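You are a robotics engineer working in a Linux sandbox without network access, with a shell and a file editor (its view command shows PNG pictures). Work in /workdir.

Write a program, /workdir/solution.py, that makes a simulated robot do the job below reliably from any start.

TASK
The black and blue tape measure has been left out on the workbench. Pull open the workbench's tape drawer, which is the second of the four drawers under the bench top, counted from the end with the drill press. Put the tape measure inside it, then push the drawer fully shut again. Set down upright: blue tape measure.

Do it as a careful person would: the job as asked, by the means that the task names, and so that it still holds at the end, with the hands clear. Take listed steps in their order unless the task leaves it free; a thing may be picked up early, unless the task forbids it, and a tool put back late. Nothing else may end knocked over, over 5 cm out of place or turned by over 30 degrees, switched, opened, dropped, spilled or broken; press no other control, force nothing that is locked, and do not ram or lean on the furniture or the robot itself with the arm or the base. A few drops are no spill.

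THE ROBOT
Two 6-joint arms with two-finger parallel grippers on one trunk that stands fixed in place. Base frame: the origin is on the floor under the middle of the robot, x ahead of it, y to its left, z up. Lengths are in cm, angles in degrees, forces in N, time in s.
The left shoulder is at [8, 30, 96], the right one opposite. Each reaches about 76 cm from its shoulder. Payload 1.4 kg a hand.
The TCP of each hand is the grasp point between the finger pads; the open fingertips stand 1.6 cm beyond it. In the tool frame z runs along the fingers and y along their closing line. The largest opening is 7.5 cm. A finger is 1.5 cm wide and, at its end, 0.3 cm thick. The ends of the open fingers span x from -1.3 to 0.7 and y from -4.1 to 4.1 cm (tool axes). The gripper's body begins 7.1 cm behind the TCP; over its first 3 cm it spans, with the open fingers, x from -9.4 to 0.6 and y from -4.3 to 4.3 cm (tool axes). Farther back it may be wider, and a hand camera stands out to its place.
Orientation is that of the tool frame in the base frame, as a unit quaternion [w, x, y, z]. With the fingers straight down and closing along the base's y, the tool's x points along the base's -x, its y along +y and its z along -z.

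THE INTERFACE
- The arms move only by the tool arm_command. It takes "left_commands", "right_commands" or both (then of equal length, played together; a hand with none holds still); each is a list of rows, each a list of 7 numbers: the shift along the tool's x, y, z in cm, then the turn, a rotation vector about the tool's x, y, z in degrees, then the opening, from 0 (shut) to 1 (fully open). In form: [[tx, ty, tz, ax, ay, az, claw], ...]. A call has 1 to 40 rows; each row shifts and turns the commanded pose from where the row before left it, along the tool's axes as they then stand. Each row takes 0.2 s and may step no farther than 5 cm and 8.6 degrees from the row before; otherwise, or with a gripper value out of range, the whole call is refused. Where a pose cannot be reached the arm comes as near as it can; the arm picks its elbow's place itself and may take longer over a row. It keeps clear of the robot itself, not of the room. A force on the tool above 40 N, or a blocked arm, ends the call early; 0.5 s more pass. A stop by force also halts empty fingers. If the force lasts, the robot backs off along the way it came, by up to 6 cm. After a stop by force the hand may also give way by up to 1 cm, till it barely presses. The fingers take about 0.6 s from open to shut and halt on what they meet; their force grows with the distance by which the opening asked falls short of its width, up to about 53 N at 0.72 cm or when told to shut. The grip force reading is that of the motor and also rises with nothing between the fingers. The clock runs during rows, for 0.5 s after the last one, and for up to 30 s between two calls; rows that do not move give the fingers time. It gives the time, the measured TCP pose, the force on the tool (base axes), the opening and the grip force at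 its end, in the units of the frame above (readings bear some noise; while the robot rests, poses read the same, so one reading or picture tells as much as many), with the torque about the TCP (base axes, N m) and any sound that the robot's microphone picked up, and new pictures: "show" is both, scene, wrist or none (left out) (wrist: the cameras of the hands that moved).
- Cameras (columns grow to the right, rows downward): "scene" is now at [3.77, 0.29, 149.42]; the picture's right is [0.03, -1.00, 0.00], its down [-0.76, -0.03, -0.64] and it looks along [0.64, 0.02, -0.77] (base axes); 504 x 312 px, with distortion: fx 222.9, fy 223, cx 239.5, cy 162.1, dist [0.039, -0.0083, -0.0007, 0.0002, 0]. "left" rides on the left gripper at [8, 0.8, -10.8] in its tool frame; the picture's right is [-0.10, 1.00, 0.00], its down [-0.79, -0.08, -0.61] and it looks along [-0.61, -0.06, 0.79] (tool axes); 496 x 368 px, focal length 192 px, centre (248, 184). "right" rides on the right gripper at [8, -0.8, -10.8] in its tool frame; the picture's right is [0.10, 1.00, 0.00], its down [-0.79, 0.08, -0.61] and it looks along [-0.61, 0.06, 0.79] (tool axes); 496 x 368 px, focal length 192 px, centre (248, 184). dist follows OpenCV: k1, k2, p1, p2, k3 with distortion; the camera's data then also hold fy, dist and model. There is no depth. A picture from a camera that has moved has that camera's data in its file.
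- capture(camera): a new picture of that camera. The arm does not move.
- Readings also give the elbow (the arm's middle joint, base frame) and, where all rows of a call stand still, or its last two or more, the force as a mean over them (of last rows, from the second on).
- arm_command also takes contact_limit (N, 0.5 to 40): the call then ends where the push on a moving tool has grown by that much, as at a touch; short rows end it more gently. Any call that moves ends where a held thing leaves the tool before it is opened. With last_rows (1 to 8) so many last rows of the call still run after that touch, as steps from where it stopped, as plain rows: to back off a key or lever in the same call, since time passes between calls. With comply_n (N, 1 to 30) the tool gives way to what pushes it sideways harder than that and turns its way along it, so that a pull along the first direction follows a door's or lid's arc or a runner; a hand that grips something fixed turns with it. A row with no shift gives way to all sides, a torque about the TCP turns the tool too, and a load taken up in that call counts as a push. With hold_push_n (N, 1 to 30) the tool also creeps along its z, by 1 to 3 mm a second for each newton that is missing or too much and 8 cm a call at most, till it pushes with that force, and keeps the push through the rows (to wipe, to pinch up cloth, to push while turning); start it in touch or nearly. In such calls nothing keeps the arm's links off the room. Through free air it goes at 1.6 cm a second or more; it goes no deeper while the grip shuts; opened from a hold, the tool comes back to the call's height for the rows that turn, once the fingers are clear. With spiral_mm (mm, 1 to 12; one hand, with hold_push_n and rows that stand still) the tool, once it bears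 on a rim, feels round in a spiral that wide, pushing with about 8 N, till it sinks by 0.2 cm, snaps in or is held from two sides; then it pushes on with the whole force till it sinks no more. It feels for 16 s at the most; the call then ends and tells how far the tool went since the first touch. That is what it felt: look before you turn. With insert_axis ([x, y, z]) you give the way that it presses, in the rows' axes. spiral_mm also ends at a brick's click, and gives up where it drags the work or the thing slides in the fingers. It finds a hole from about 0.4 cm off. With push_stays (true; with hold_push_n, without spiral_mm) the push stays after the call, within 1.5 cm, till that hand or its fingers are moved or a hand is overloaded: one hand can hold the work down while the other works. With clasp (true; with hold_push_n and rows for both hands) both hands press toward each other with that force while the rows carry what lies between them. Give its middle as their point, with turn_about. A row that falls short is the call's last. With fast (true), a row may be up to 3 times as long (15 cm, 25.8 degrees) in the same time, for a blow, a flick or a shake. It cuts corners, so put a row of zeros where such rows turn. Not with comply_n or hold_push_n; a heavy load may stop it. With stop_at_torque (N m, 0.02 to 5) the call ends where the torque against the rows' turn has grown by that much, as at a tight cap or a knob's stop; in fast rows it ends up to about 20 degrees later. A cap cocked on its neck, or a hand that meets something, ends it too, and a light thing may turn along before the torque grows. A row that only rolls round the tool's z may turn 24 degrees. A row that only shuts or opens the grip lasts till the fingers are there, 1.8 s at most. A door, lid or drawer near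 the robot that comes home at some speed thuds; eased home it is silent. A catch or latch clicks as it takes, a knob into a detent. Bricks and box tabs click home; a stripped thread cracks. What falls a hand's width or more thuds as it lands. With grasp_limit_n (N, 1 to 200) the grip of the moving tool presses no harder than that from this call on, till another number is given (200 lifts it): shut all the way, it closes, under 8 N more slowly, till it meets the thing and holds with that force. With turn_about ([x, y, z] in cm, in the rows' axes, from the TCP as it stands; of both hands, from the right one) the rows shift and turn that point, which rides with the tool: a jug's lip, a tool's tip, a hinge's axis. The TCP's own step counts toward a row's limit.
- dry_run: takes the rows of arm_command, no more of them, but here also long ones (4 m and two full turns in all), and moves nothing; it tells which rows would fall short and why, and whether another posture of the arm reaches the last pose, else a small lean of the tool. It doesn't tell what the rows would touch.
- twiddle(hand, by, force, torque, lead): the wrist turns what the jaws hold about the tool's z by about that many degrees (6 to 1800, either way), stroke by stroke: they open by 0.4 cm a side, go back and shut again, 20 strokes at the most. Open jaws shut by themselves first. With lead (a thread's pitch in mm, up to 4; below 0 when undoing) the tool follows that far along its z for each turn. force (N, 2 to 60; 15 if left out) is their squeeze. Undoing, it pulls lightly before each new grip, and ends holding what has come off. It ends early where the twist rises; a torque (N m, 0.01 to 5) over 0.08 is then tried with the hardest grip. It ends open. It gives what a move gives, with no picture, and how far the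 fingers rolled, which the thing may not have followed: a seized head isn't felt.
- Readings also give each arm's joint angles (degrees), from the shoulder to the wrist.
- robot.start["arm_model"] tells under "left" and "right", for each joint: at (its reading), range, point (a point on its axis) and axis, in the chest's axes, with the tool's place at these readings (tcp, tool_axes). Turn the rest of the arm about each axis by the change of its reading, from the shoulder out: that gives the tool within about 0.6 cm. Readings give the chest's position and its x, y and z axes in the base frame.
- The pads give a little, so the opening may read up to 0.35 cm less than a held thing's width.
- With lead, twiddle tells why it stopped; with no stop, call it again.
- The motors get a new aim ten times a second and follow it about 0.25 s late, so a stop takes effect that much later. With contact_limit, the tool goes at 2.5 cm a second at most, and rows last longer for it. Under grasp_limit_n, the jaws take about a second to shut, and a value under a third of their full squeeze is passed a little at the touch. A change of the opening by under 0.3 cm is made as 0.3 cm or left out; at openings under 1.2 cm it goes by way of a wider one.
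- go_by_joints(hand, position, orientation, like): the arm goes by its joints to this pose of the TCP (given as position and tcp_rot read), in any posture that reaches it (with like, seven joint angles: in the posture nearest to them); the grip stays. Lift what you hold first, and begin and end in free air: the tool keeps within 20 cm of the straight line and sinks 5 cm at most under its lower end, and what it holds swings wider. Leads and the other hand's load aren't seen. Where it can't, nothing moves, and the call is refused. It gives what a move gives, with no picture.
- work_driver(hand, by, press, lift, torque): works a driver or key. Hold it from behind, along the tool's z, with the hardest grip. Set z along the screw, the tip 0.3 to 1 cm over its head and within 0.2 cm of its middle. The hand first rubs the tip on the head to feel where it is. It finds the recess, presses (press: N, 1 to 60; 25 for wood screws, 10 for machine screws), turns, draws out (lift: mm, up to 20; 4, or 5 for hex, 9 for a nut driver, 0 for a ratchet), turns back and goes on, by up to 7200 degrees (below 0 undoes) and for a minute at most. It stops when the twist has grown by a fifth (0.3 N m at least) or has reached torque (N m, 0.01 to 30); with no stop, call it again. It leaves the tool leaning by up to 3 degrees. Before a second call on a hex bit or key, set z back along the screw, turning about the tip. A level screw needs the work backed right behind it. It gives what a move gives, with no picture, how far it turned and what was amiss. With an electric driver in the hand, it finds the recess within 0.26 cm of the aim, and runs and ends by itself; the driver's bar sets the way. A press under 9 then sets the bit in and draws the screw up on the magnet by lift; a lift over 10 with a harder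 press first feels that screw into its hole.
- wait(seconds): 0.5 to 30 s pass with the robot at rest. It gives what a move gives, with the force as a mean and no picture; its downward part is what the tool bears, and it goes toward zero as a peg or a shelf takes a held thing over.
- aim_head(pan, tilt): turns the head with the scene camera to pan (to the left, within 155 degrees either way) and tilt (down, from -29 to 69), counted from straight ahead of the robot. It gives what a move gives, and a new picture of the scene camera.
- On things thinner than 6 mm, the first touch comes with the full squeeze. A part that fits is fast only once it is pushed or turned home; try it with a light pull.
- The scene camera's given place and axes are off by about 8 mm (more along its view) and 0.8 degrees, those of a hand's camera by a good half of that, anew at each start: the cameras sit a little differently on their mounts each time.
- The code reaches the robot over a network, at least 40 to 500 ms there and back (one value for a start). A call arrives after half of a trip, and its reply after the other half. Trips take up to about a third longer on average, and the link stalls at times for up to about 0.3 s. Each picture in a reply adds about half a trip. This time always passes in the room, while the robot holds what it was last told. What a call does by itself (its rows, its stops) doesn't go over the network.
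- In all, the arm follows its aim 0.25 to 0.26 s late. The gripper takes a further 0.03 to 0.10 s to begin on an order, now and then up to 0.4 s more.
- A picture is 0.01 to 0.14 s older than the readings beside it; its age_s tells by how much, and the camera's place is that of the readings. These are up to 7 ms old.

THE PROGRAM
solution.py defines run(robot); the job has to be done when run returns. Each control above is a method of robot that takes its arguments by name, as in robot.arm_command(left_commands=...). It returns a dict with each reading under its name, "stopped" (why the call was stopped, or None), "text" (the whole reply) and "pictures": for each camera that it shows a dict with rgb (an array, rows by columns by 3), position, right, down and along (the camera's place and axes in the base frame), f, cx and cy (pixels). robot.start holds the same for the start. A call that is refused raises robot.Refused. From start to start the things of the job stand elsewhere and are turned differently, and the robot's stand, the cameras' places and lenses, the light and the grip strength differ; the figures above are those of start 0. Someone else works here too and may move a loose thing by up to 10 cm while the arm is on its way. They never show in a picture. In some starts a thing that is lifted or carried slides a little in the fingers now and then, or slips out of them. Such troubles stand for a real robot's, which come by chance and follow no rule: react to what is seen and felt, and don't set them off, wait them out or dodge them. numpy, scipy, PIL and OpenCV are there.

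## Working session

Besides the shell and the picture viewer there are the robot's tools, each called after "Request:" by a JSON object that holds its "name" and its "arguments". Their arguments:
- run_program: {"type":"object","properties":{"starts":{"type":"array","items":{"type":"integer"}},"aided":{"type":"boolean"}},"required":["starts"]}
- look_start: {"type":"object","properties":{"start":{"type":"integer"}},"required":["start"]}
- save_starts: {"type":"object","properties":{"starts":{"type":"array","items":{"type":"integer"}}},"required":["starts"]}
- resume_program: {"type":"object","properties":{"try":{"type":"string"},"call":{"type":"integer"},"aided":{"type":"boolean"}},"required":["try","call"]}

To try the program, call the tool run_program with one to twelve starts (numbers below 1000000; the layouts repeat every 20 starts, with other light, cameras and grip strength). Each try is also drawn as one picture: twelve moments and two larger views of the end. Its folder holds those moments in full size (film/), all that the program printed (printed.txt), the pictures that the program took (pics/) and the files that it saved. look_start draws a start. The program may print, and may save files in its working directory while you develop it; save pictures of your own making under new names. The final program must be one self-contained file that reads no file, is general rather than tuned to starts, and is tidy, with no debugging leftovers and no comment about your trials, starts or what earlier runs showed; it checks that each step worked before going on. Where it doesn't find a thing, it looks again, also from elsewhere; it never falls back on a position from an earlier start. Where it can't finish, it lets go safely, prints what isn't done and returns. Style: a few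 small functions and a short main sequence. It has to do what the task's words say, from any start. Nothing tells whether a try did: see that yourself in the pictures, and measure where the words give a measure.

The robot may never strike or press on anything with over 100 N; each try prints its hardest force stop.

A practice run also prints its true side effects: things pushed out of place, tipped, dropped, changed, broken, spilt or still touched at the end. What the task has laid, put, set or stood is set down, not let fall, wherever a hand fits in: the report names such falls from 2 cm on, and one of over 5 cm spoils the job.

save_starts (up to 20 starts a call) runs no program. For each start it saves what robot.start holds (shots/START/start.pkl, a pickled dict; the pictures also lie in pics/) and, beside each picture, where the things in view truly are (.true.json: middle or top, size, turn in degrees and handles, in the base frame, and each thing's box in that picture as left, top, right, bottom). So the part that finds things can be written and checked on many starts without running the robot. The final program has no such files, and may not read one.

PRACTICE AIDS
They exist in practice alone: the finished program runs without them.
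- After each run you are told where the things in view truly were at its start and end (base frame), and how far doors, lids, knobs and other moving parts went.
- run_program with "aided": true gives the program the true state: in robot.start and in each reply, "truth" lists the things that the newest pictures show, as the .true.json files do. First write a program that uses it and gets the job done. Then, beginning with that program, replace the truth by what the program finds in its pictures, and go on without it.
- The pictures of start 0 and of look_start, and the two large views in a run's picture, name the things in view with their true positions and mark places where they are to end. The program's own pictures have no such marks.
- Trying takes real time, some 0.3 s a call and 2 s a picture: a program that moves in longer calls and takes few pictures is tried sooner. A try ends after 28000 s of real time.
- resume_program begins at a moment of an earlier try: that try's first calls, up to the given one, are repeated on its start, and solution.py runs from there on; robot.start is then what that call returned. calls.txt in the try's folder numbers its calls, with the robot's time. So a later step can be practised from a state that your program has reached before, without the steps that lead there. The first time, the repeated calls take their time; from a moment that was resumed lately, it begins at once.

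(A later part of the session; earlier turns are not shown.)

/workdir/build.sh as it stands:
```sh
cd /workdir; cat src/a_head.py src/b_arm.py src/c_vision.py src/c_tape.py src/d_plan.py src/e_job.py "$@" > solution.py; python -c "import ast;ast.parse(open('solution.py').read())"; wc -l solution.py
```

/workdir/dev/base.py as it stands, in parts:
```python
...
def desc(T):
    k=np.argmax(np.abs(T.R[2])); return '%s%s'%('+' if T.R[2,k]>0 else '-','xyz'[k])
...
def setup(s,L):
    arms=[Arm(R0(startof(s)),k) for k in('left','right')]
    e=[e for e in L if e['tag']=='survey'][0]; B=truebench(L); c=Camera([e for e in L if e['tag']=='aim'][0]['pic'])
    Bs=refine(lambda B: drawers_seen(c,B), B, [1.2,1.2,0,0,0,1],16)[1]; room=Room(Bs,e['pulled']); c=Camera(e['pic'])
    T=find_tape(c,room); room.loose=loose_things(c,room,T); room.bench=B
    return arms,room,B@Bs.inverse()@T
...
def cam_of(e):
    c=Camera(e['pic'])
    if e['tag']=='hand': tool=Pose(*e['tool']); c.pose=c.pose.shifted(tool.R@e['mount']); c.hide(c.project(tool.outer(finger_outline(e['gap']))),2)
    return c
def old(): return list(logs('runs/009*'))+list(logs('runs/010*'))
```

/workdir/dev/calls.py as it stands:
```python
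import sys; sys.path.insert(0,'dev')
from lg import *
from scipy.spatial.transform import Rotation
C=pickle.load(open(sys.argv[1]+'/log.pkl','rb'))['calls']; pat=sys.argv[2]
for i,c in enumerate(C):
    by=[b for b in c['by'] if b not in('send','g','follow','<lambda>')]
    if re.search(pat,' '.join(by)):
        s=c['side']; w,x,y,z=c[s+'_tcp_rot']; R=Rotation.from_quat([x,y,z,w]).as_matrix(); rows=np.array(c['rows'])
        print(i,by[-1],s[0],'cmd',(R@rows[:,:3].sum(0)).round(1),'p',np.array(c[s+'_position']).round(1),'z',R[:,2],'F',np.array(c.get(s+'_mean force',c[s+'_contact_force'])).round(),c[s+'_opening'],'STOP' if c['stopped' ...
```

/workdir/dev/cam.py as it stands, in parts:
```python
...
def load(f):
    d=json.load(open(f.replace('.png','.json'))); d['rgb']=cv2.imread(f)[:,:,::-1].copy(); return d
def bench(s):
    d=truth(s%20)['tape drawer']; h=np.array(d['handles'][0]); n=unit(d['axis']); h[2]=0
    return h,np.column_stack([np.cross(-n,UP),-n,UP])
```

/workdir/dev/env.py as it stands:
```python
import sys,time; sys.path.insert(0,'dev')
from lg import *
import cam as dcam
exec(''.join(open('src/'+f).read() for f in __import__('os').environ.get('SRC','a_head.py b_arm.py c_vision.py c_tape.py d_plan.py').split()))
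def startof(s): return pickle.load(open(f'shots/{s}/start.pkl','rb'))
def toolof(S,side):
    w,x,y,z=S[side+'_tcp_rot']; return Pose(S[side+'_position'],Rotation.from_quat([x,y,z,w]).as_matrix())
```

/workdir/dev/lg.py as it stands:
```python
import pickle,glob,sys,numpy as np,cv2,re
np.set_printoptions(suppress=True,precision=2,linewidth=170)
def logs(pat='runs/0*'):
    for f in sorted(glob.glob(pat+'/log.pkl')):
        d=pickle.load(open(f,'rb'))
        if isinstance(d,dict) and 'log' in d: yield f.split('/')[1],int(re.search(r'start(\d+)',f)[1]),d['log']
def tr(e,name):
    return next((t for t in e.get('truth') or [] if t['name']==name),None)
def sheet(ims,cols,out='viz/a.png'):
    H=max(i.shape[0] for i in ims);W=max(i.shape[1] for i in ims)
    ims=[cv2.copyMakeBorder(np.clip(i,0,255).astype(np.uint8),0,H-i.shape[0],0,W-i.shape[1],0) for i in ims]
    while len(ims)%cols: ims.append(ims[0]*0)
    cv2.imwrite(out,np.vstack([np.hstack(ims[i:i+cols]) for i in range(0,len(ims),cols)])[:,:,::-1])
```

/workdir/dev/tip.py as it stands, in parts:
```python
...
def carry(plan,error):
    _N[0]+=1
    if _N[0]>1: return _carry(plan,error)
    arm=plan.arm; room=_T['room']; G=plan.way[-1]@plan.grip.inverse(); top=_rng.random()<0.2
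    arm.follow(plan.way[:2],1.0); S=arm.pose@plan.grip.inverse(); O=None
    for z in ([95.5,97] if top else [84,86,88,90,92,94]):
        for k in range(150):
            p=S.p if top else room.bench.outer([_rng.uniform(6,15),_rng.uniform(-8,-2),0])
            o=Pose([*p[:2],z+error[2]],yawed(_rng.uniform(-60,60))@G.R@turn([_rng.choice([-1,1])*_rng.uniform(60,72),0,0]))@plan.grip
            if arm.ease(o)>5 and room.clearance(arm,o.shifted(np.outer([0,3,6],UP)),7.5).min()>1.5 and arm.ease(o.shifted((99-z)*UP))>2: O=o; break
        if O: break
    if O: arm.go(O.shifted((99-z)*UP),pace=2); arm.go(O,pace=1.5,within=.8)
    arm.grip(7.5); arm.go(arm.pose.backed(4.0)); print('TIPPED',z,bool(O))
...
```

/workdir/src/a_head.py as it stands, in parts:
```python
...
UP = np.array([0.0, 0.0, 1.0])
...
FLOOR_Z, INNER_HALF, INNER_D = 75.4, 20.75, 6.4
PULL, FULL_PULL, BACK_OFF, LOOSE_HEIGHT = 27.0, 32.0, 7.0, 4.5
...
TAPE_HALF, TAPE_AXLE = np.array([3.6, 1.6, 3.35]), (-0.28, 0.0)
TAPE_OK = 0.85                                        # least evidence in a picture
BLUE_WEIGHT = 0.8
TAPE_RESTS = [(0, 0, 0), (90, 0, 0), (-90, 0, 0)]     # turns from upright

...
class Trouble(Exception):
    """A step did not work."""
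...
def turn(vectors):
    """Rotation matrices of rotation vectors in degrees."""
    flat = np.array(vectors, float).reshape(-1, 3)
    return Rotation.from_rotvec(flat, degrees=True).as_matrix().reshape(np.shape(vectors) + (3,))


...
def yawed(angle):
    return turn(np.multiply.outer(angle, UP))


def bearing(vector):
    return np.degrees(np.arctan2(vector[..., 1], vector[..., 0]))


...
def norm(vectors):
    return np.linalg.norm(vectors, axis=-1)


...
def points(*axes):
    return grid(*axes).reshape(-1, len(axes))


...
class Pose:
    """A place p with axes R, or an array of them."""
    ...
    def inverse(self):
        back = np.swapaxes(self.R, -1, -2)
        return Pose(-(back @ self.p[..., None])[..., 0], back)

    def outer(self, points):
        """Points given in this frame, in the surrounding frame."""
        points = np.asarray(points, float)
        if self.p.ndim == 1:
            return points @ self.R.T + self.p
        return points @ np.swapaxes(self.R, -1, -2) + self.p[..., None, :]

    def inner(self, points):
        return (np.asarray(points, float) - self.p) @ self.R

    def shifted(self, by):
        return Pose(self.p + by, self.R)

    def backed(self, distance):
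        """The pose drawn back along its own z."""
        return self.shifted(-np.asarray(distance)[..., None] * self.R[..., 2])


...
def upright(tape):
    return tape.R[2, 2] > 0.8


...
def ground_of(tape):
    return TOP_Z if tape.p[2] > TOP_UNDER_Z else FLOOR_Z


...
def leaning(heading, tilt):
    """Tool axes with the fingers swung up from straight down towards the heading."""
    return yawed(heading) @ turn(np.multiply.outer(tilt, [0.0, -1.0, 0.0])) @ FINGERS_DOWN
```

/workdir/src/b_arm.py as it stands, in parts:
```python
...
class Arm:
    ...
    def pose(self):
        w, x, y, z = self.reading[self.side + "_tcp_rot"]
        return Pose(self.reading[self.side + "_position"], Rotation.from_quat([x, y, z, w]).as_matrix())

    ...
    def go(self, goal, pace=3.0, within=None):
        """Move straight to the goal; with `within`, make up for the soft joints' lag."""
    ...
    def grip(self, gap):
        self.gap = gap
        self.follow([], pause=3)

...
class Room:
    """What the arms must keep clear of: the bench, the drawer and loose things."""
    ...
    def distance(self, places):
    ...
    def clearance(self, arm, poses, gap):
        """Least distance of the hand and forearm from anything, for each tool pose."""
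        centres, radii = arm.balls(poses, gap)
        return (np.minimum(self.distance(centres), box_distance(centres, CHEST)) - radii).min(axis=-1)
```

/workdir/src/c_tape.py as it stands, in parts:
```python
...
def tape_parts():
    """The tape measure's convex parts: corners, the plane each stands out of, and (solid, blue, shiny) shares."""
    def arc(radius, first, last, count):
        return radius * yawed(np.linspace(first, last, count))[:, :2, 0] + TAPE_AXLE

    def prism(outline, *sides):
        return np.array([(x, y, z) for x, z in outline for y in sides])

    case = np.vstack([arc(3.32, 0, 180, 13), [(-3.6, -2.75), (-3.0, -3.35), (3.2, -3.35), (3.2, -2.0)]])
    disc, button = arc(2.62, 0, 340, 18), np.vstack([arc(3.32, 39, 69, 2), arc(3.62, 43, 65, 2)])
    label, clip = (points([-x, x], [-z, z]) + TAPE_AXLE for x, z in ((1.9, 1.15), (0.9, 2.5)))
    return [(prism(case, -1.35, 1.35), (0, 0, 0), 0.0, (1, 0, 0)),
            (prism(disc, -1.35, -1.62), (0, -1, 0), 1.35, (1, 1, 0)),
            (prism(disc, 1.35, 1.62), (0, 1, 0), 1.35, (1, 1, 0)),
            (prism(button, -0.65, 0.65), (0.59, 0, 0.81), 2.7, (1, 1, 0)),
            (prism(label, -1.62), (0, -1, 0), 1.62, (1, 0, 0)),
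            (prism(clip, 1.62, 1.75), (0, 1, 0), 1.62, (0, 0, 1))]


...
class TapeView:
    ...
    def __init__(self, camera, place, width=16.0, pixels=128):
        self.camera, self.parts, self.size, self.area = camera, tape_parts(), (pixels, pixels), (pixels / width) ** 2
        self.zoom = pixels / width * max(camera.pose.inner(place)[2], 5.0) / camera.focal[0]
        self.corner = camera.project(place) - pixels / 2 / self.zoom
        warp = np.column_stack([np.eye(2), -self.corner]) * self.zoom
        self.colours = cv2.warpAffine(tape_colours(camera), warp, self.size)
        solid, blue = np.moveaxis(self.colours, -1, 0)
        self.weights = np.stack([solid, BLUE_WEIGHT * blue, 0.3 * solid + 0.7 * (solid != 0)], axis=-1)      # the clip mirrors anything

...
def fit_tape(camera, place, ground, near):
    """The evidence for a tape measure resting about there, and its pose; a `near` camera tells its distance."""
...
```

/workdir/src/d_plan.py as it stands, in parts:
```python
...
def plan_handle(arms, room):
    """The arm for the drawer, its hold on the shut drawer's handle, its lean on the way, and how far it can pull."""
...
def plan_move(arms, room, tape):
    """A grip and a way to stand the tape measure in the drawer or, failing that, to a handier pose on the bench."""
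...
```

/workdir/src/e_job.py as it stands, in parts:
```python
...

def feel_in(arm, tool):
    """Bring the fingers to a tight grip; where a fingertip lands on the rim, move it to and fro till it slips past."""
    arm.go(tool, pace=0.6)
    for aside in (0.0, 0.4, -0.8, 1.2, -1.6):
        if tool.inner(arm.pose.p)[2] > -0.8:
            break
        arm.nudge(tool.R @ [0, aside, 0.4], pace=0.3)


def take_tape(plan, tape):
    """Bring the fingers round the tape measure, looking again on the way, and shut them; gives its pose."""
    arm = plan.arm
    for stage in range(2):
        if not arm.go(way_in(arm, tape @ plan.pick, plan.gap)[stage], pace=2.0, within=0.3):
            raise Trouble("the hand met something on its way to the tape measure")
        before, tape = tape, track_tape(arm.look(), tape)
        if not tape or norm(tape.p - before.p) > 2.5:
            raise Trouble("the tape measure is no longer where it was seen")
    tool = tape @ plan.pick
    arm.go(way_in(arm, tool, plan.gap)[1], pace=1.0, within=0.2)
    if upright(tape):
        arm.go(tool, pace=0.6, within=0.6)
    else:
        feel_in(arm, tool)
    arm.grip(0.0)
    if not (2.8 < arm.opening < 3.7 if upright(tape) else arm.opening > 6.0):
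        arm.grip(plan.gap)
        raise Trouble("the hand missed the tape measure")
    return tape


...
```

View /workdir/viz/a.png

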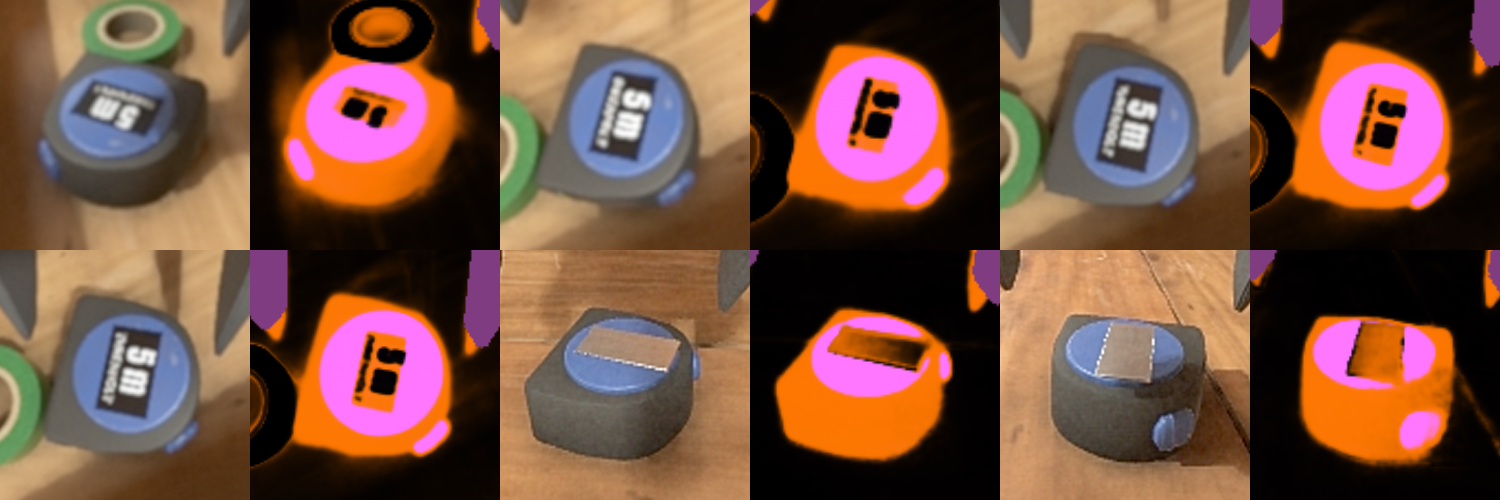

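```bash
cd /workdir && sed -n '17,40p' runs/026_start1/printed.txt | cut -c1-90; python - <<'EOF'
def sub(path, old, new):
    s=open(path).read(); assert s.count(old)==1,(path,old,s.count(old)); open(path,'w').write(s.replace(old,new))
C='src/c_tape.py'
sub(C,"(0, -1, 0), 1.62, (1, 0, 0)),","(0, -1, 0), 1.62, (0, 0, 1)),")
sub(C,"(solid, blue, shiny) shares","(solid, blue, mottled) shares")
sub(C,"      # the clip mirrors anything","")
EOF
cat > dev/t34.py <<'EOF'
exec(open('dev/base.py').read())
from multiprocessing import Pool
D=[('023_start39',(4,5,6,7,8,9,10,11,12,15),'+y'),('025_start1',(3,4,5,6,8,12,20),'+y'),('025_start6',(3,4,5,6,7,8),'+y'),('026_start1',(3,4,5,6,7,8,9,10,11,12,13,14,15,16,21,26,31,36),'-y')]
def one(w):
  global BLUE_WEIGHT; BLUE_WEIGHT=w; out=[]
  for r,I,t in D:
    E=[e for e in pickle.load(open('runs/%s/log.pkl'%r,'rb'))['log'] if e.get('est') is not None and e['tag']=='hand']
    for i in I:
        e=E[i]; T=Pose(*e['est']); ev,F=fit_tape(cam_of(e),T.p,ground_of(T),True); out.append('%s%.0f'%('' if desc(F)==t else '!'+desc(F),bearing(F.R[:,0])))
    out.append('|')
  return w,*out
for r in Pool(2).map(one,(0.6,1.0,1.4,2.0)): print(*r)
EOF
python dev/t34.py
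```

```text
T 1.73 [0.1,0.4,0.5]
T 1.75 [0.1,0.2,-0.2]
the hand missed the tape measure; looking again
S [44.7,-5.5,77.] +y y-14 b[5.4,-14.3,77.]
  true [45.4, -4.7, 77.0] 98.0 90
F 1.92 [45.3,-4.5,76.] +y y-177
P right 8.9 tilt0 goal [52.8,-30.9,91.6] +y y-134 b[18.,9.2,91.6]
F 1.96 [45.8,-4.9,76.2] +y y17
P right 9.3 tilt56 goal [49.4,-16.4,78.8] +z y46 b[10.,-3.3,78.8]
F 1.50 [44.9,-4.7,76.9] -y y101
P right 12.7 tilt16 goal [59.1,-28.7,91.6] -y y61 b[12.,12.2,91.6]
F 1.93 [45.5,-5.1,76.4] +y y18
P right 9.5 tilt47 goal [49.4,-16.4,78.8] +z y46 b[10.,-3.3,78.8]
F 1.53 [44.9,-4.6,76.8] -y y98
the pictures do not agree on the tape measure's pose; looking again
S [44.7,-5.5,77.] +y y-14 b[5.4,-14.3,77.]
  true [45.4, -4.7, 77.0] 98.0 90
F 1.92 [45.3,-4.5,76.] +y y-176
P right 8.9 tilt0 goal [52.8,-30.9,91.6] +y y-134 b[18.,9.2,91.6]
F 1.94 [45.7,-4.9,76.2] +y y17
P right 9.3 tilt56 goal [49.4,-16.4,78.8] +z y46 b[10.,-3.3,78.8]
F 1.50 [44.9,-4.7,76.9] -y y100
P right 12.6 tilt28 goal [61.2,-26.5,91.6] -y y61 b[9.,12.2,91.6]
F 1.90 [45.6,-5.2,76.3] +y y15
0.6 -81 -82 -83 -59 -58 -58 -58 -61 -59 -59 | -78 -80 -77 -79 -79 -86 -91 | -48 -50 -50 -50 -52 -53 | 98 99 98 99 94 95 100 100 98 98 96 100 98 101 100 98 100 101 |
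1.0 -81 -82 -83 -59 -58 -58 -58 -60 -58 -59 | -77 -80 -78 -77 -81 -87 -91 | -48 -50 -50 -50 -52 -53 | 98 97 98 99 94 95 100 101 99 98 96 101 98 99 100 98 100 100 |
1.4 -80 -82 -82 -59 -57 -57 -59 -60 -59 -59 | -77 -79 -78 -77 -81 -86 -90 | -48 -49 -50 -51 -53 -52 | 99 96 98 100 95 93 100 101 98 97 97 101 98 100 99 98 100 100 |
2.0 -81 -82 -82 -58 -58 -58 -59 -59 -58 -59 | -77 -79 -77 -77 -80 -86 -90 | -48 -50 -48 -50 -51 -52 | 97 97 98 !+y14 95 94 99 102 99 94 96 101 97 100 99 98 96 101 |
```

```bash
cd /workdir && python dev/calls.py runs/026_start1 'take_tape|withdraw' | sed -n '9,26p' | cut -c1-120; python - <<'EOF'
import sys; sys.path.insert(0,'/workdir/dev')
from lg import *
L=pickle.load(open('/workdir/runs/026_start1/log.pkl','rb'))['log']
for i,e in enumerate(L[:22]):
    t=tr(e,'insulating tape'); m=tr(e,'tape measure')
    if t: print(i,e['tag'],t['centre'],m and m['centre'])
EOF
```

```text
33 withdraw r cmd [ 0.1  0.1 10. ] p [ 40.  -13.4  96.8] z [ 0.69 -0.62 -0.37] F [-0. -0. -1.] 5.99  
34 withdraw r cmd [-3.5 -1.8  9.6] p [ 37.7 -14.6 106.7] z [ 0.75 -0.59 -0.29] F [-1. -5. -3.] 5.99  
35 travel r cmd [-22.5 -12.3 -19.2] p [ 26.3 -45.  108.2] z [ 0.31 -0.24 -0.92] F [ 4. -2.  5.] 5.99  
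37 withdraw r cmd [ 0.2  0.  10. ] p [ 42.5 -10.   96. ] z [ 0.16  0.2  -0.97] F [-4. -1. -3.] 7.5  
38 withdraw r cmd [-3.5 -1.9  9.5] p [ 40.3 -11.1 106.4] z [ 0.34  0.3  -0.89] F [6. 4. 5.] 7.5  
39 travel r cmd [-34.3 -18.9   3.5] p [ 26.3 -45.3 108.1] z [ 0.3  -0.23 -0.93] F [ 2. -0.  4.] 7.5  
41 go r cmd [ 2.2 -0.5 -3.8] p [ 45.4 -10.3  83.3] z [-0.06  0.33 -0.94] F [-5. -1.  1.] 7.5  
42 go r cmd [0.3 0.1 0.2] p [ 45.7 -10.3  83.4] z [-0.06  0.33 -0.94] F [-3.  0. -1.] 7.5  
43 go r cmd [-0.3  1.4 -2.2] p [45.5 -8.9 81.4] z [-0.02  0.33 -0.94] F [2. 1. 1.] 7.5  
44 go r cmd [-0.1  0.3 -0.4] p [45.1 -8.7 80.4] z [-0.01  0.32 -0.95] F [ 4.  1. -1.] 7.5  
45 go r cmd [0.2 0.1 0.6] p [45.3 -8.6 80.8] z [ 0.01  0.32 -0.95] F [ 5.  1. -2.] 7.5  
46 go r cmd [ 0.1 -0.   0.2] p [45.2 -8.6 80.8] z [ 0.    0.32 -0.95] F [-2.  0. -2.] 7.5  
47 go r cmd [0.1 0.  0.2] p [45.2 -8.6 80.9] z [ 0.    0.32 -0.95] F [-0. -1. -2.] 7.5  
48 go r cmd [ 0.3  1.6 -4.1] p [46.4 -6.7 80.3] z [ 0.04  0.37 -0.93] F [-4. -4. 10.] 7.5  
49 nudge r cmd [ 0.   0.1 -0.4] p [46.5 -6.6 80.3] z [ 0.04  0.37 -0.93] F [-4. -4. 11.] 7.5  
50 nudge r cmd [ 0.4  0.2 -0.3] p [46.7 -6.1 80.2] z [ 0.04  0.39 -0.92] F [-6. -5. 12.] 7.5  
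51 nudge r cmd [-0.8 -0.1 -0.5] p [46.7 -5.9 80.3] z [ 0.05  0.41 -0.91] F [ 3. -3. 13.] 7.5  
52 nudge r cmd [ 1.1  0.4 -0.3] p [47.1 -5.4 80.2] z [ 0.03  0.41 -0.91] F [-5. -4. 13.] 7.5  
10 hand [50.1, -4.5, 76.3] [55.5, -26.6, 93.3]
11 hand [50.1, -4.5, 76.3] [55.5, -26.6, 93.3]
12 hand [50.1, -4.5, 76.3] [55.5, -26.6, 93.3]
14 hand [52.0, -3.5, 76.3] [45.1, -7.2, 77.0]
15 hand [52.0, -3.5, 76.3] [45.1, -7.2, 77.0]
16 hand [52.0, -3.5, 76.3] [45.1, -7.2, 77.0]
17 hand [52.0, -3.5, 76.3] [45.1, -7.2, 77.0]
19 hand [54.9, -2.8, 76.3] [45.4, -4.7, 77.0]
20 hand [54.9, -2.8, 76.3] [45.4, -4.7, 77.0]
21 hand [54.9, -2.8, 76.3] [45.4, -4.7, 77.0]
```

```bash
cd /workdir && python - <<'EOF'
def sub(path, old, new):
    s=open(path).read(); assert s.count(old)==1,(path,old,s.count(old)); open(path,'w').write(s.replace(old,new))
A,C,E='src/a_head.py','src/c_tape.py','src/e_job.py'
sub(A,"BLUE_WEIGHT = 0.8\n","")
sub(C,"BLUE_WEIGHT * blue","0.8 * blue")
s=open(E).read(); a=s.index('def feel_in'); b=s.index('def take_tape'); open(E,'w').write(s[:a]+s[b:])
sub(E,'''    if upright(tape):
        arm.go(tool, pace=0.6, within=0.6)
    else:
        feel_in(arm, tool)
''','''    arm.go(tool, pace=0.6)
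    short = -tool.inner(arm.pose.p)[2]
    if short > 2.2:
        raise Trouble("a fingertip landed on the tape measure")
    if short > 0.6:
        arm.go(tool, pace=0.6)
''')
EOF
sed -i 's/\[84,86,88,90,92,94\]/[89,91,93]/; s/top=_rng.random()<0.2/top=False/; s/_rng.uniform(60,72)/_rng.uniform(70,90)/; s/for k in range(150)/for k in range(300)/; s/_rng.uniform(-60,60)/_rng.uniform(-180,180)/; s/_rng.uniform(6,15),_rng.uniform(-8,-2)/_rng.uniform(10,15),_rng.uniform(-7,-2)/' dev/tip.py; sh build.sh dev/trace.py dev/tip.py
```

```text
1294 solution.py
```

Request:
{"name": "run_program", "arguments": {"starts": [2,9,15,18], "aided": true}}

```text
start 2: the program ran to its end; ended at 95 s after 50 calls; force stops 0; side effects: tape measure was dropped, not set down; tape measure was let fall 7 cm into its place; picture: runs/027_start2/film.png
truly, at the start (base frame, cm): tape drawer middle [75.4, -27.0, 77.7], slid to 0.0 (shut 0.0, open 33.0); tape measure middle [49.9, -30.3, 93.3], turned 23.0 degrees; pine block middle [44.9, -40.7, 91.9], turned -135.0 degrees; pine block middle [49.9, -45.6, 91.9], turned -135.0 degrees; pine block middle [54.8, -50.6, 91.9], turned -135.0 degrees; rag drawer middle [41.8, -60.6, 77.7], slid to 0.0 (shut 0.0, open 33.0)
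truly, at the end (base frame, cm): tape drawer middle [56.4, -7.9, 77.7], slid to 26.93 (shut 0.0, open 33.0); tape measure middle [48.4, -22.7, 78.7], turned 5.0 degrees; tape drawer compartment top [58.6, -10.1, 75.4], turned -135.0 degrees; pine block middle [44.9, -40.7, 91.9], turned -135.0 degrees; chuck guard middle [39.6, -65.1, 117.5], turned to 100.0 degrees (shut 0.0, open 100.0); pine block middle [49.9, -45.6, 91.9], turned -135.0 degrees; pine block middle [54.8, -50.6, 91.9], turned -135.0 degrees; drill chuck middle [42.8, -76.7, 116.1], turned to 0.0 degrees (shut 0.0, open 360.0); rag drawer middle [41.8, -60.6, 77.7], slid to 0.0 (shut 0.0, open 33.0); drill quill middle [42.8, -76.7, 120.9], slid to -0.0 (shut 0.0, open 5.5)
truly, parts that move: tape drawer slides from 0 (shut) to 330 (open) mm: 0 at the start, 0 to 269.3 on the way, 269.3 at the end; rag drawer slides from 0 (shut) to 330 (open) mm: 0 at the start, 0 to 0 on the way, 0 at the end; drill chuck turns from 0 (shut) to 360 (open) degrees: 0 at the start, 0 to 0 on the way, 0 at the end; drill quill slides from 0 (shut) to 55 (open) mm: -0 at the start, -0 to -0 on the way, -0 at the end; drill switch turns from 0 (shut) to 50 (open) degrees: -0 at the start, -0 to -0 on the way, -0 at the end; chuck guard turns from 0 (shut) to 100 (open) degrees: 100 at the start, 100 to 100 on the way, 100 at the end; ultrasonic bath timer knob turns from 0 (shut) to 270 (open) degrees: 0 at the start, 0 to 0 on the way, 0 at the end; ultrasonic bath power button slides from 0 (shut) to 2 (open) mm: -0 at the start, -0 to -0 on the way, -0 at the end
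DRAWER 27.0
S [49.6,-30.9,93.3] +z y26 b[20.2,7.,93.4]
  true [49.9, -30.3, 93.3] 23.0 1
P right 16.0 tilt12 goal [45.,-15.,78.8] +z y61 b[12.,-7.4,78.8]
F 1.64 [50.6,-30.4,94.2] +z y29
T 1.64 [0.,0.,-0.2]
T 1.65 [-0.2,0.,-0.3]
grip 3.18
TIPPED 89 True
down [43.6,-16.2,91.1]
S [48.1,-23.5,78.8] +z y8 b[15.8,0.7,78.8]
  true [48.4, -22.7, 78.7] 5.0 1
DRAWER 0.0
Done: the tape measure stands in the shut drawer.

start 9: the program ran to its end; ended at 100 s after 57 calls; force stops 0; side effects: tape measure was dropped, not set down; tape measure was let fall 7 cm into its place; picture: runs/027_start9/film.png
truly, at the start (base frame, cm): tape drawer middle [71.9, -23.5, 77.7], slid to 0.0 (shut 0.0, open 33.0); tape measure middle [56.3, -21.2, 93.3], turned -52.0 degrees; pine block middle [41.4, -37.1, 91.9], turned -135.0 degrees; pine block middle [46.3, -42.1, 91.9], turned -135.0 degrees; pine block middle [51.3, -47.0, 91.9], turned -135.0 degrees; rag drawer middle [38.3, -57.0, 77.7], slid to 0.0 (shut 0.0, open 33.0)
truly, at the end (base frame, cm): tape drawer middle [53.1, -4.6, 77.7], slid to 26.6 (shut 0.0, open 33.0); tape measure middle [47.7, -20.0, 78.7], turned 9.0 degrees; tape drawer compartment top [55.3, -6.8, 75.4], turned -135.0 degrees; chuck guard middle [36.1, -61.5, 117.5], turned to 100.0 degrees (shut 0.0, open 100.0); pine block middle [41.4, -37.1, 91.9], turned -135.0 degrees; pine block middle [46.3, -42.1, 91.9], turned -135.0 degrees; pine block middle [51.3, -47.0, 91.9], turned -135.0 degrees; drill chuck middle [39.2, -73.2, 116.1], turned to 0.0 degrees (shut 0.0, open 360.0); drill quill middle [39.2, -73.2, 120.9], slid to -0.0 (shut 0.0, open 5.5); rag drawer middle [38.3, -57.0, 77.7], slid to 0.0 (shut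 0.0, open 33.0)
truly, parts that move: tape drawer slides from 0 (shut) to 330 (open) mm: 0 at the start, 0 to 266.1 on the way, 266 at the end; rag drawer slides from 0 (shut) to 330 (open) mm: 0 at the start, 0 to 0 on the way, 0 at the end; chuck guard turns from 0 (shut) to 100 (open) degrees: 100 at the start, 100 to 100 on the way, 100 at the end; drill chuck turns from 0 (shut) to 360 (open) degrees: 0 at the start, 0 to 0 on the way, 0 at the end; drill quill slides from 0 (shut) to 55 (open) mm: -0 at the start, -0 to -0 on the way, -0 at the end; drill switch turns from 0 (shut) to 50 (open) degrees: -0 at the start, -0 to -0 on the way, -0 at the end; drill speed dial turns from 0 (shut) to 120 (open) degrees: 0 at the start, 0 to 0 on the way, 0 at the end; ultrasonic bath timer knob turns from 0 (shut) to 270 (open) degrees: 0 at the start, 0 to 0 on the way, 0 at the end
DRAWER 27.0
S [55.5,-21.6,93.3] +z y-53 b[9.4,10.2,93.3]
  true [56.3, -21.2, 93.3] -52.0 1
P right 14.3 tilt28 goal [42.7,-12.6,78.7] +z y-45 b[12.,-5.2,78.7]
F 1.97 [57.1,-20.8,94.2] +z y-53
T 2.07 [-0.5,0.5,0.]
T 1.91 [-0.1,-0.2,-0.3]
grip 3.20
TIPPED 89 True
down [42.5,-10.5,92.]
S [46.9,-20.4,78.8] +z y14 b[14.5,3.2,78.7]
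  true [47.7, -20.0, 78.7] 9.0 1
DRAWER 0.0
Done: the tape measure stands in the shut drawer.

start 15: the program ran to its end; ended at 291 s after 114 calls; force stops 0; side effects: tape measure tipped; tape measure was dropped, not set down; tape measure was let fall 11 cm into its place; picture: runs/027_start15/film.png
truly, at the start (base frame, cm): tape drawer middle [75.4, -19.9, 77.7], slid to 0.0 (shut 0.0, open 33.0); tape measure middle [58.7, -19.1, 93.3], turned -45.0 degrees; pine block middle [44.9, -33.6, 91.9], turned -135.0 degrees; pine block middle [49.9, -38.5, 91.9], turned -135.0 degrees; pine block middle [54.8, -43.5, 91.9], turned -135.0 degrees; rag drawer middle [41.8, -53.5, 77.7], slid to 0.0 (shut 0.0, open 33.0)
truly, at the end (base frame, cm): tape drawer middle [53.2, 2.4, 77.7], slid to 31.5 (shut 0.0, open 33.0); tape measure middle [49.5, -10.4, 77.0], turned 26.0 degrees; tape drawer compartment top [55.3, 0.2, 75.4], turned -135.0 degrees; chuck guard middle [39.6, -58.0, 117.5], turned to 100.0 degrees (shut 0.0, open 100.0); pine block middle [44.9, -33.6, 91.9], turned -135.0 degrees; pine block middle [49.9, -38.5, 91.9], turned -135.0 degrees; drill chuck middle [42.8, -69.7, 116.1], turned to 0.0 degrees (shut 0.0, open 360.0); pine block middle [54.8, -43.5, 91.9], turned -135.0 degrees; drill quill middle [42.8, -69.7, 120.9], slid to -0.0 (shut 0.0, open 5.5); rag drawer middle [41.8, -53.5, 77.7], slid to 0.0 (shut 0.0, open 33.0)
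truly, parts that move: tape drawer slides from 0 (shut) to 330 (open) mm: 0 at the start, 0 to 315 on the way, 315 at the end; rag drawer slides from 0 (shut) to 330 (open) mm: 0 at the start, 0 to 0 on the way, 0 at the end; chuck guard turns from 0 (shut) to 100 (open) degrees: 100 at the start, 100 to 100 on the way, 100 at the end; drill chuck turns from 0 (shut) to 360 (open) degrees: 0 at the start, 0 to 0 on the way, 0 at the end; drill switch turns from 0 (shut) to 50 (open) degrees: -0 at the start, -0 to -0 on the way, -0 at the end; drill quill slides from 0 (shut) to 55 (open) mm: -0 at the start, -0 to -0 on the way, -0 at the end; drill speed dial turns from 0 (shut) to 120 (open) degrees: -0 at the start, -0 to -0 on the way, -0 at the end; drill feed handle turns from 0 (shut) to 100 (open) degrees: -0 at the start, -0 to -0 on the way, -0 at the end
DRAWER 27.0
S [58.8,-19.1,93.3] +z y-44 b[11.2,10.6,93.3]
  true [58.7, -19.1, 93.3] -45.0 1
P right 13.0 tilt40 goal [48.7,-7.5,78.8] +z y-15 b[10.,-4.8,78.8]
F 1.98 [59.2,-18.7,94.7] +z y-46
T 2.05 [-0.1,0.4,-0.1]
T 1.90 [-0.2,-0.1,0.1]
grip 3.15
TIPPED 89 True
down [43.5,-8.,91.8]
S [53.3,-14.,77.] +y y27 b[11.4,3.1,77.]
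  true [53.3, -14.2, 77.0] 26.0 90
F 2.07 [55.3,-13.3,77.5] +y y24
the tape measure cannot be reached; looking again
DRAWER 32.0
S [49.5,-10.2,77.] +y y27 b[11.3,-2.4,77.]
  true [49.5, -10.4, 77.0] 26.0 90
F 2.04 [50.5,-9.1,77.3] +y y23
the tape measure cannot be reached; looking again
S [49.5,-10.1,77.] +y y28 b[11.3,-2.4,77.]
  true [49.5, -10.4, 77.0] 26.0 90
F 2.03 [50.5,-9.1,77.4] +y y24
the tape measure cannot be reached; looking again
S [49.5,-10.2,77.] +y y28 b[11.3,-2.4,77.]
  true [49.5, -10.4, 77.0] 26.0 90
F 2.03 [50.6,-9.1,77.3] +y y26
the tape measure cannot be reached; looking again
S [49.5,-10.2,77.] +y y28 b[11.3,-2.4,77.]
  true [49.5, -10.4, 77.0] 26.0 90
F 2.03 [50.4,-9.1,77.4] +y y24
the tape measure cannot be reached; looking again
S [49.5,-10.2,77.] +y y28 b[11.3,-2.4,77.]
  true [49.5, -10.4, 77.0] 26.0 90
F 2.03 [50.5,-9.,77.3] +y y23
the tape measure cannot be reached; looking again
S [49.5,-10.2,77.] +y y28 b[11.3,-2.4,77.]
  true [49.5, -10.4, 77.0] 26.0 90
F 2.03 [50.6,-9.,77.3] +y y24
the tape measure cannot be reached; looking again
S [49.5,-10.2,77.] +y y28 b[11.3,-2.4,77.]
  true [49.5, -10.4, 77.0] 26.0 90
F 2.04 [50.7,-9.,77.2] +y y24
the tape measure cannot be reached; looking again
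S [49.5,-10.1,77.] +y y28 b[11.3,-2.4,77.]
  true [49.5, -10.4, 77.0] 26.0 90
F 2.05 [50.7,-9.,77.1] +y y25
the tape measure cannot be reached; looking again
S [49.5,-10.1,77.] +y y28 b[11.3,-2.4,77.]
  true [49.5, -10.4, 77.0] 26.0 90
DRAWER 0.0
Not done: stand the tape measure upright.

start 18: the program ran to its end; ended at 280 s after 121 calls; force stops 0; side effects: tape measure tipped; tape measure was dropped, not set down; tape measure was let fall 12 cm into its place; picture: runs/027_start18/film.png
truly, at the start (base frame, cm): tape drawer middle [71.9, -30.5, 77.7], slid to 0.0 (shut 0.0, open 33.0); tape measure middle [51.5, -31.8, 93.3], turned -48.0 degrees; pine block middle [41.4, -44.2, 91.9], turned -135.0 degrees; pine block middle [46.3, -49.1, 91.9], turned -135.0 degrees; pine block middle [51.3, -54.1, 91.9], turned -135.0 degrees; rag drawer middle [38.3, -64.1, 77.7], slid to 0.0 (shut 0.0, open 33.0)
truly, at the end (base frame, cm): tape drawer middle [49.5, -8.1, 77.7], slid to 31.73 (shut 0.0, open 33.0); tape measure middle [45.8, -27.9, 77.0], turned 78.0 degrees; tape drawer compartment top [51.6, -10.3, 75.4], turned -135.0 degrees; pine block middle [41.4, -44.2, 91.9], turned -135.0 degrees; pine block middle [46.3, -49.1, 91.9], turned -135.0 degrees; chuck guard middle [36.1, -68.6, 117.5], turned to 100.0 degrees (shut 0.0, open 100.0); pine block middle [51.3, -54.1, 91.9], turned -135.0 degrees; rag drawer middle [38.3, -64.1, 77.7], slid to 0.0 (shut 0.0, open 33.0); drill chuck middle [39.2, -80.3, 116.1], turned to 0.0 degrees (shut 0.0, open 360.0); drill quill middle [39.2, -80.3, 120.9], slid to -0.0 (shut 0.0, open 5.5)
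truly, parts that move: tape drawer slides from 0 (shut) to 330 (open) mm: 0 at the start, 0 to 317.3 on the way, 317.3 at the end; rag drawer slides from 0 (shut) to 330 (open) mm: 0 at the start, 0 to 0 on the way, 0 at the end; chuck guard turns from 0 (shut) to 100 (open) degrees: 100 at the start, 100 to 100 on the way, 100 at the end; drill switch turns from 0 (shut) to 50 (open) degrees: -0 at the start, -0 to -0 on the way, -0 at the end; drill chuck turns from 0 (shut) to 360 (open) degrees: 0 at the start, 0 to 0 on the way, 0 at the end; drill quill slides from 0 (shut) to 55 (open) mm: -0 at the start, -0 to -0 on the way, -0 at the end; ultrasonic bath timer knob turns from 0 (shut) to 270 (open) degrees: 0 at the start, 0 to 0 on the way, 0 at the end; ultrasonic bath power button slides from 0 (shut) to 2 (open) mm: -0 at the start, -0 to -0 on the way, -0 at the end
DRAWER 27.0
S [50.6,-32.5,93.3] +z y-52 b[15.4,9.2,93.3]
  true [51.5, -31.8, 93.3] -48.0 1
P right 15.3 tilt16 goal [40.6,-17.3,78.8] +z y-16 b[12.,-8.7,78.8]
F 1.76 [51.8,-31.6,94.5] +z y-48
T 2.00 [-0.1,0.,-0.]
T 2.04 [-0.2,-0.,-0.2]
grip 3.20
TIPPED 89 True
down [42.5,-19.1,91.9]
S [48.4,-31.8,77.] +y y66 b[16.5,7.2,77.]
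  true [49.7, -31.9, 77.0] 78.0 90
F 1.92 [49.9,-30.7,77.8] +y y78
the tape measure cannot be reached; looking again
DRAWER 32.0
S [45.,-28.2,77.] +y y71 b[16.4,2.2,77.]
  true [45.8, -27.9, 77.0] 78.0 90
F 1.98 [46.1,-27.1,77.2] +y y76
the tape measure cannot be reached; looking again
S [45.,-28.2,77.] +y y73 b[16.4,2.2,77.]
  true [45.8, -27.9, 77.0] 78.0 90
F 1.99 [46.,-27.1,77.2] +y y76
the tape measure cannot be reached; looking again
S [45.,-28.2,77.] +y y72 b[16.4,2.2,77.]
  true [45.8, -27.9, 77.0] 78.0 90
F 1.97 [46.,-27.1,77.3] +y y77
the tape measure cannot be reached; looking again
S [44.4,-28.6,77.] +y y-104 b[17.2,2.1,77.]
  true [45.8, -27.9, 77.0] 78.0 90
F 1.97 [46.,-27.1,77.3] +y y78
the tape measure cannot be reached; looking again
S [44.4,-28.6,77.] +y y-104 b[17.2,2.1,77.]
  true [45.8, -27.9, 77.0] 78.0 90
F 1.98 [46.,-27.1,77.3] +y y76
the tape measure cannot be reached; looking again
S [45.,-28.1,77.] +y y74 b[16.4,2.2,77.]
  true [45.8, -27.9, 77.0] 78.0 90
F 1.97 [45.9,-27.1,77.3] +y y78
the tape measure cannot be reached; looking again
S [45.,-28.2,77.] +y y73 b[16.4,2.2,77.]
  true [45.8, -27.9, 77.0] 78.0 90
F 1.98 [46.,-27.2,77.3] +y y75
the tape measure cannot be reached; looking again
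S [44.4,-28.6,77.] +y y-104 b[17.2,2.1,77.]
  true [45.8, -27.9, 77.0] 78.0 90
F 2.00 [46.1,-27.2,77.2] +y y76
the tape measure cannot be reached; looking again
S [45.,-28.1,77.] +y y74 b[16.4,2.2,77.]
  true [45.8, -27.9, 77.0] 78.0 90
DRAWER 0.0
Not done: stand the tape measure upright.
```

```bash
cd /workdir && cp -r src src_v3 && cat >> src/d_plan.py <<'EOF'


def plan_drag(arms, room, tape):
    """An arm, its pose with shut fingertips on the lying tape measure, and a shift into the open; or None."""
    shifts = room.bench.outer(points(np.arange(-12, 13, 2.0), [-12, -10, -8], [tape.p[2]])) - tape.p
    track = tape.p + 3.0 * UP + np.linspace(0.4, 1, 5)[:, None, None] * shifts
    shift = shifts[np.argmax(room.distance(track).mean(axis=0) - 0.05 * norm(shifts))]
    if norm(shift) < 3.0:
        return None
    heading, tilt, roll = points(np.arange(0, 360, 10), np.arange(10, 61, 5), np.arange(-90, 91, 30)).T
    touches = Pose(tape.p + TAPE_HALF[1] * UP + 1.5 * shift / norm(shift), leaning(heading, tilt) @ yawed(roll)).backed(1.6)
    poses = touches.backed(9.0), touches.backed(3.0), touches, touches.shifted(shift / 2), touches.shifted(shift)
    options = []
    for arm in arms:
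        ease = np.min([arm.ease(pose) for pose in poses], axis=0)
        usable = np.flatnonzero(ease > 4.0)
        clear = np.min([Room(room.bench, room.pulled).clearance(arm, pose[usable], 0.0) for pose in poses], axis=0)
        score = np.minimum(clear, 2.5) + 0.08 * np.minimum(ease[usable], 15.0) - 0.01 * tilt[usable]
        options += [(value, arm, touches[i], shift) for value, i in zip(score[clear > 0.8], usable[clear > 0.8])]
    return max(options, key=lambda option: option[0])[1:] if options else None
EOF
cat > dev/t41.py <<'EOF'
exec(open('dev/base.py').read())
from multiprocessing import Pool
A={s:L for n,s,L in old()}
def one(s):
    rng=np.random.default_rng(s); arms,room,T0=setup(s,A[s]); res=[]
    h=plan_handle(arms,Room(room.bench)); dl=room.pulled-min(h.pull,PULL); room.pulled-=dl; room.loose=[room.loose[0],(cKDTree(room.loose[1][0].data+[0,dl]),room.loose[1][1])]
    for d in (7,5,3,1,-2):
        ok=[0,0]
        for u in (6,9,12,15,17):
            T=room.bench@Pose([u,d,FLOOR_Z+1.6],yawed(rng.uniform(0,360))@turn([rng.choice([-90,90]),0,0]))
            p=plan_drag(arms,room,T)
            if not p: continue
            ok[0]+=1; T=T.shifted(p[2])
            try:
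                for it in range(4):
                    plan=plan_move(arms,room,T); T=plan.way[-1]@plan.grip.inverse()
                    if upright(T) and T.p[2]<85: ok[1]+=1; break
            except Trouble: pass
        res.append('d%d:%d/%d'%(d,*ok))
    return s,*res
for r in Pool(2).map(one,list(map(int,sys.argv[1:]))): print(*r)
EOF
time python dev/t41.py 0 2 11 3 13 4
```

```text
0 d7:0/0 d5:5/5 d3:5/5 d1:5/5 d-2:5/5
2 d7:0/0 d5:5/5 d3:5/5 d1:5/5 d-2:5/5
11 d7:0/0 d5:5/5 d3:5/5 d1:5/5 d-2:5/5
3 d7:0/0 d5:5/5 d3:5/5 d1:5/5 d-2:5/5
13 d7:0/0 d5:5/3 d3:5/4 d1:5/5 d-2:5/5
4 d7:0/0 d5:3/0 d3:5/0 d1:5/0 d-2:5/0
real	1m38.252s
user	3m6.305s
sys	0m4.903s
```

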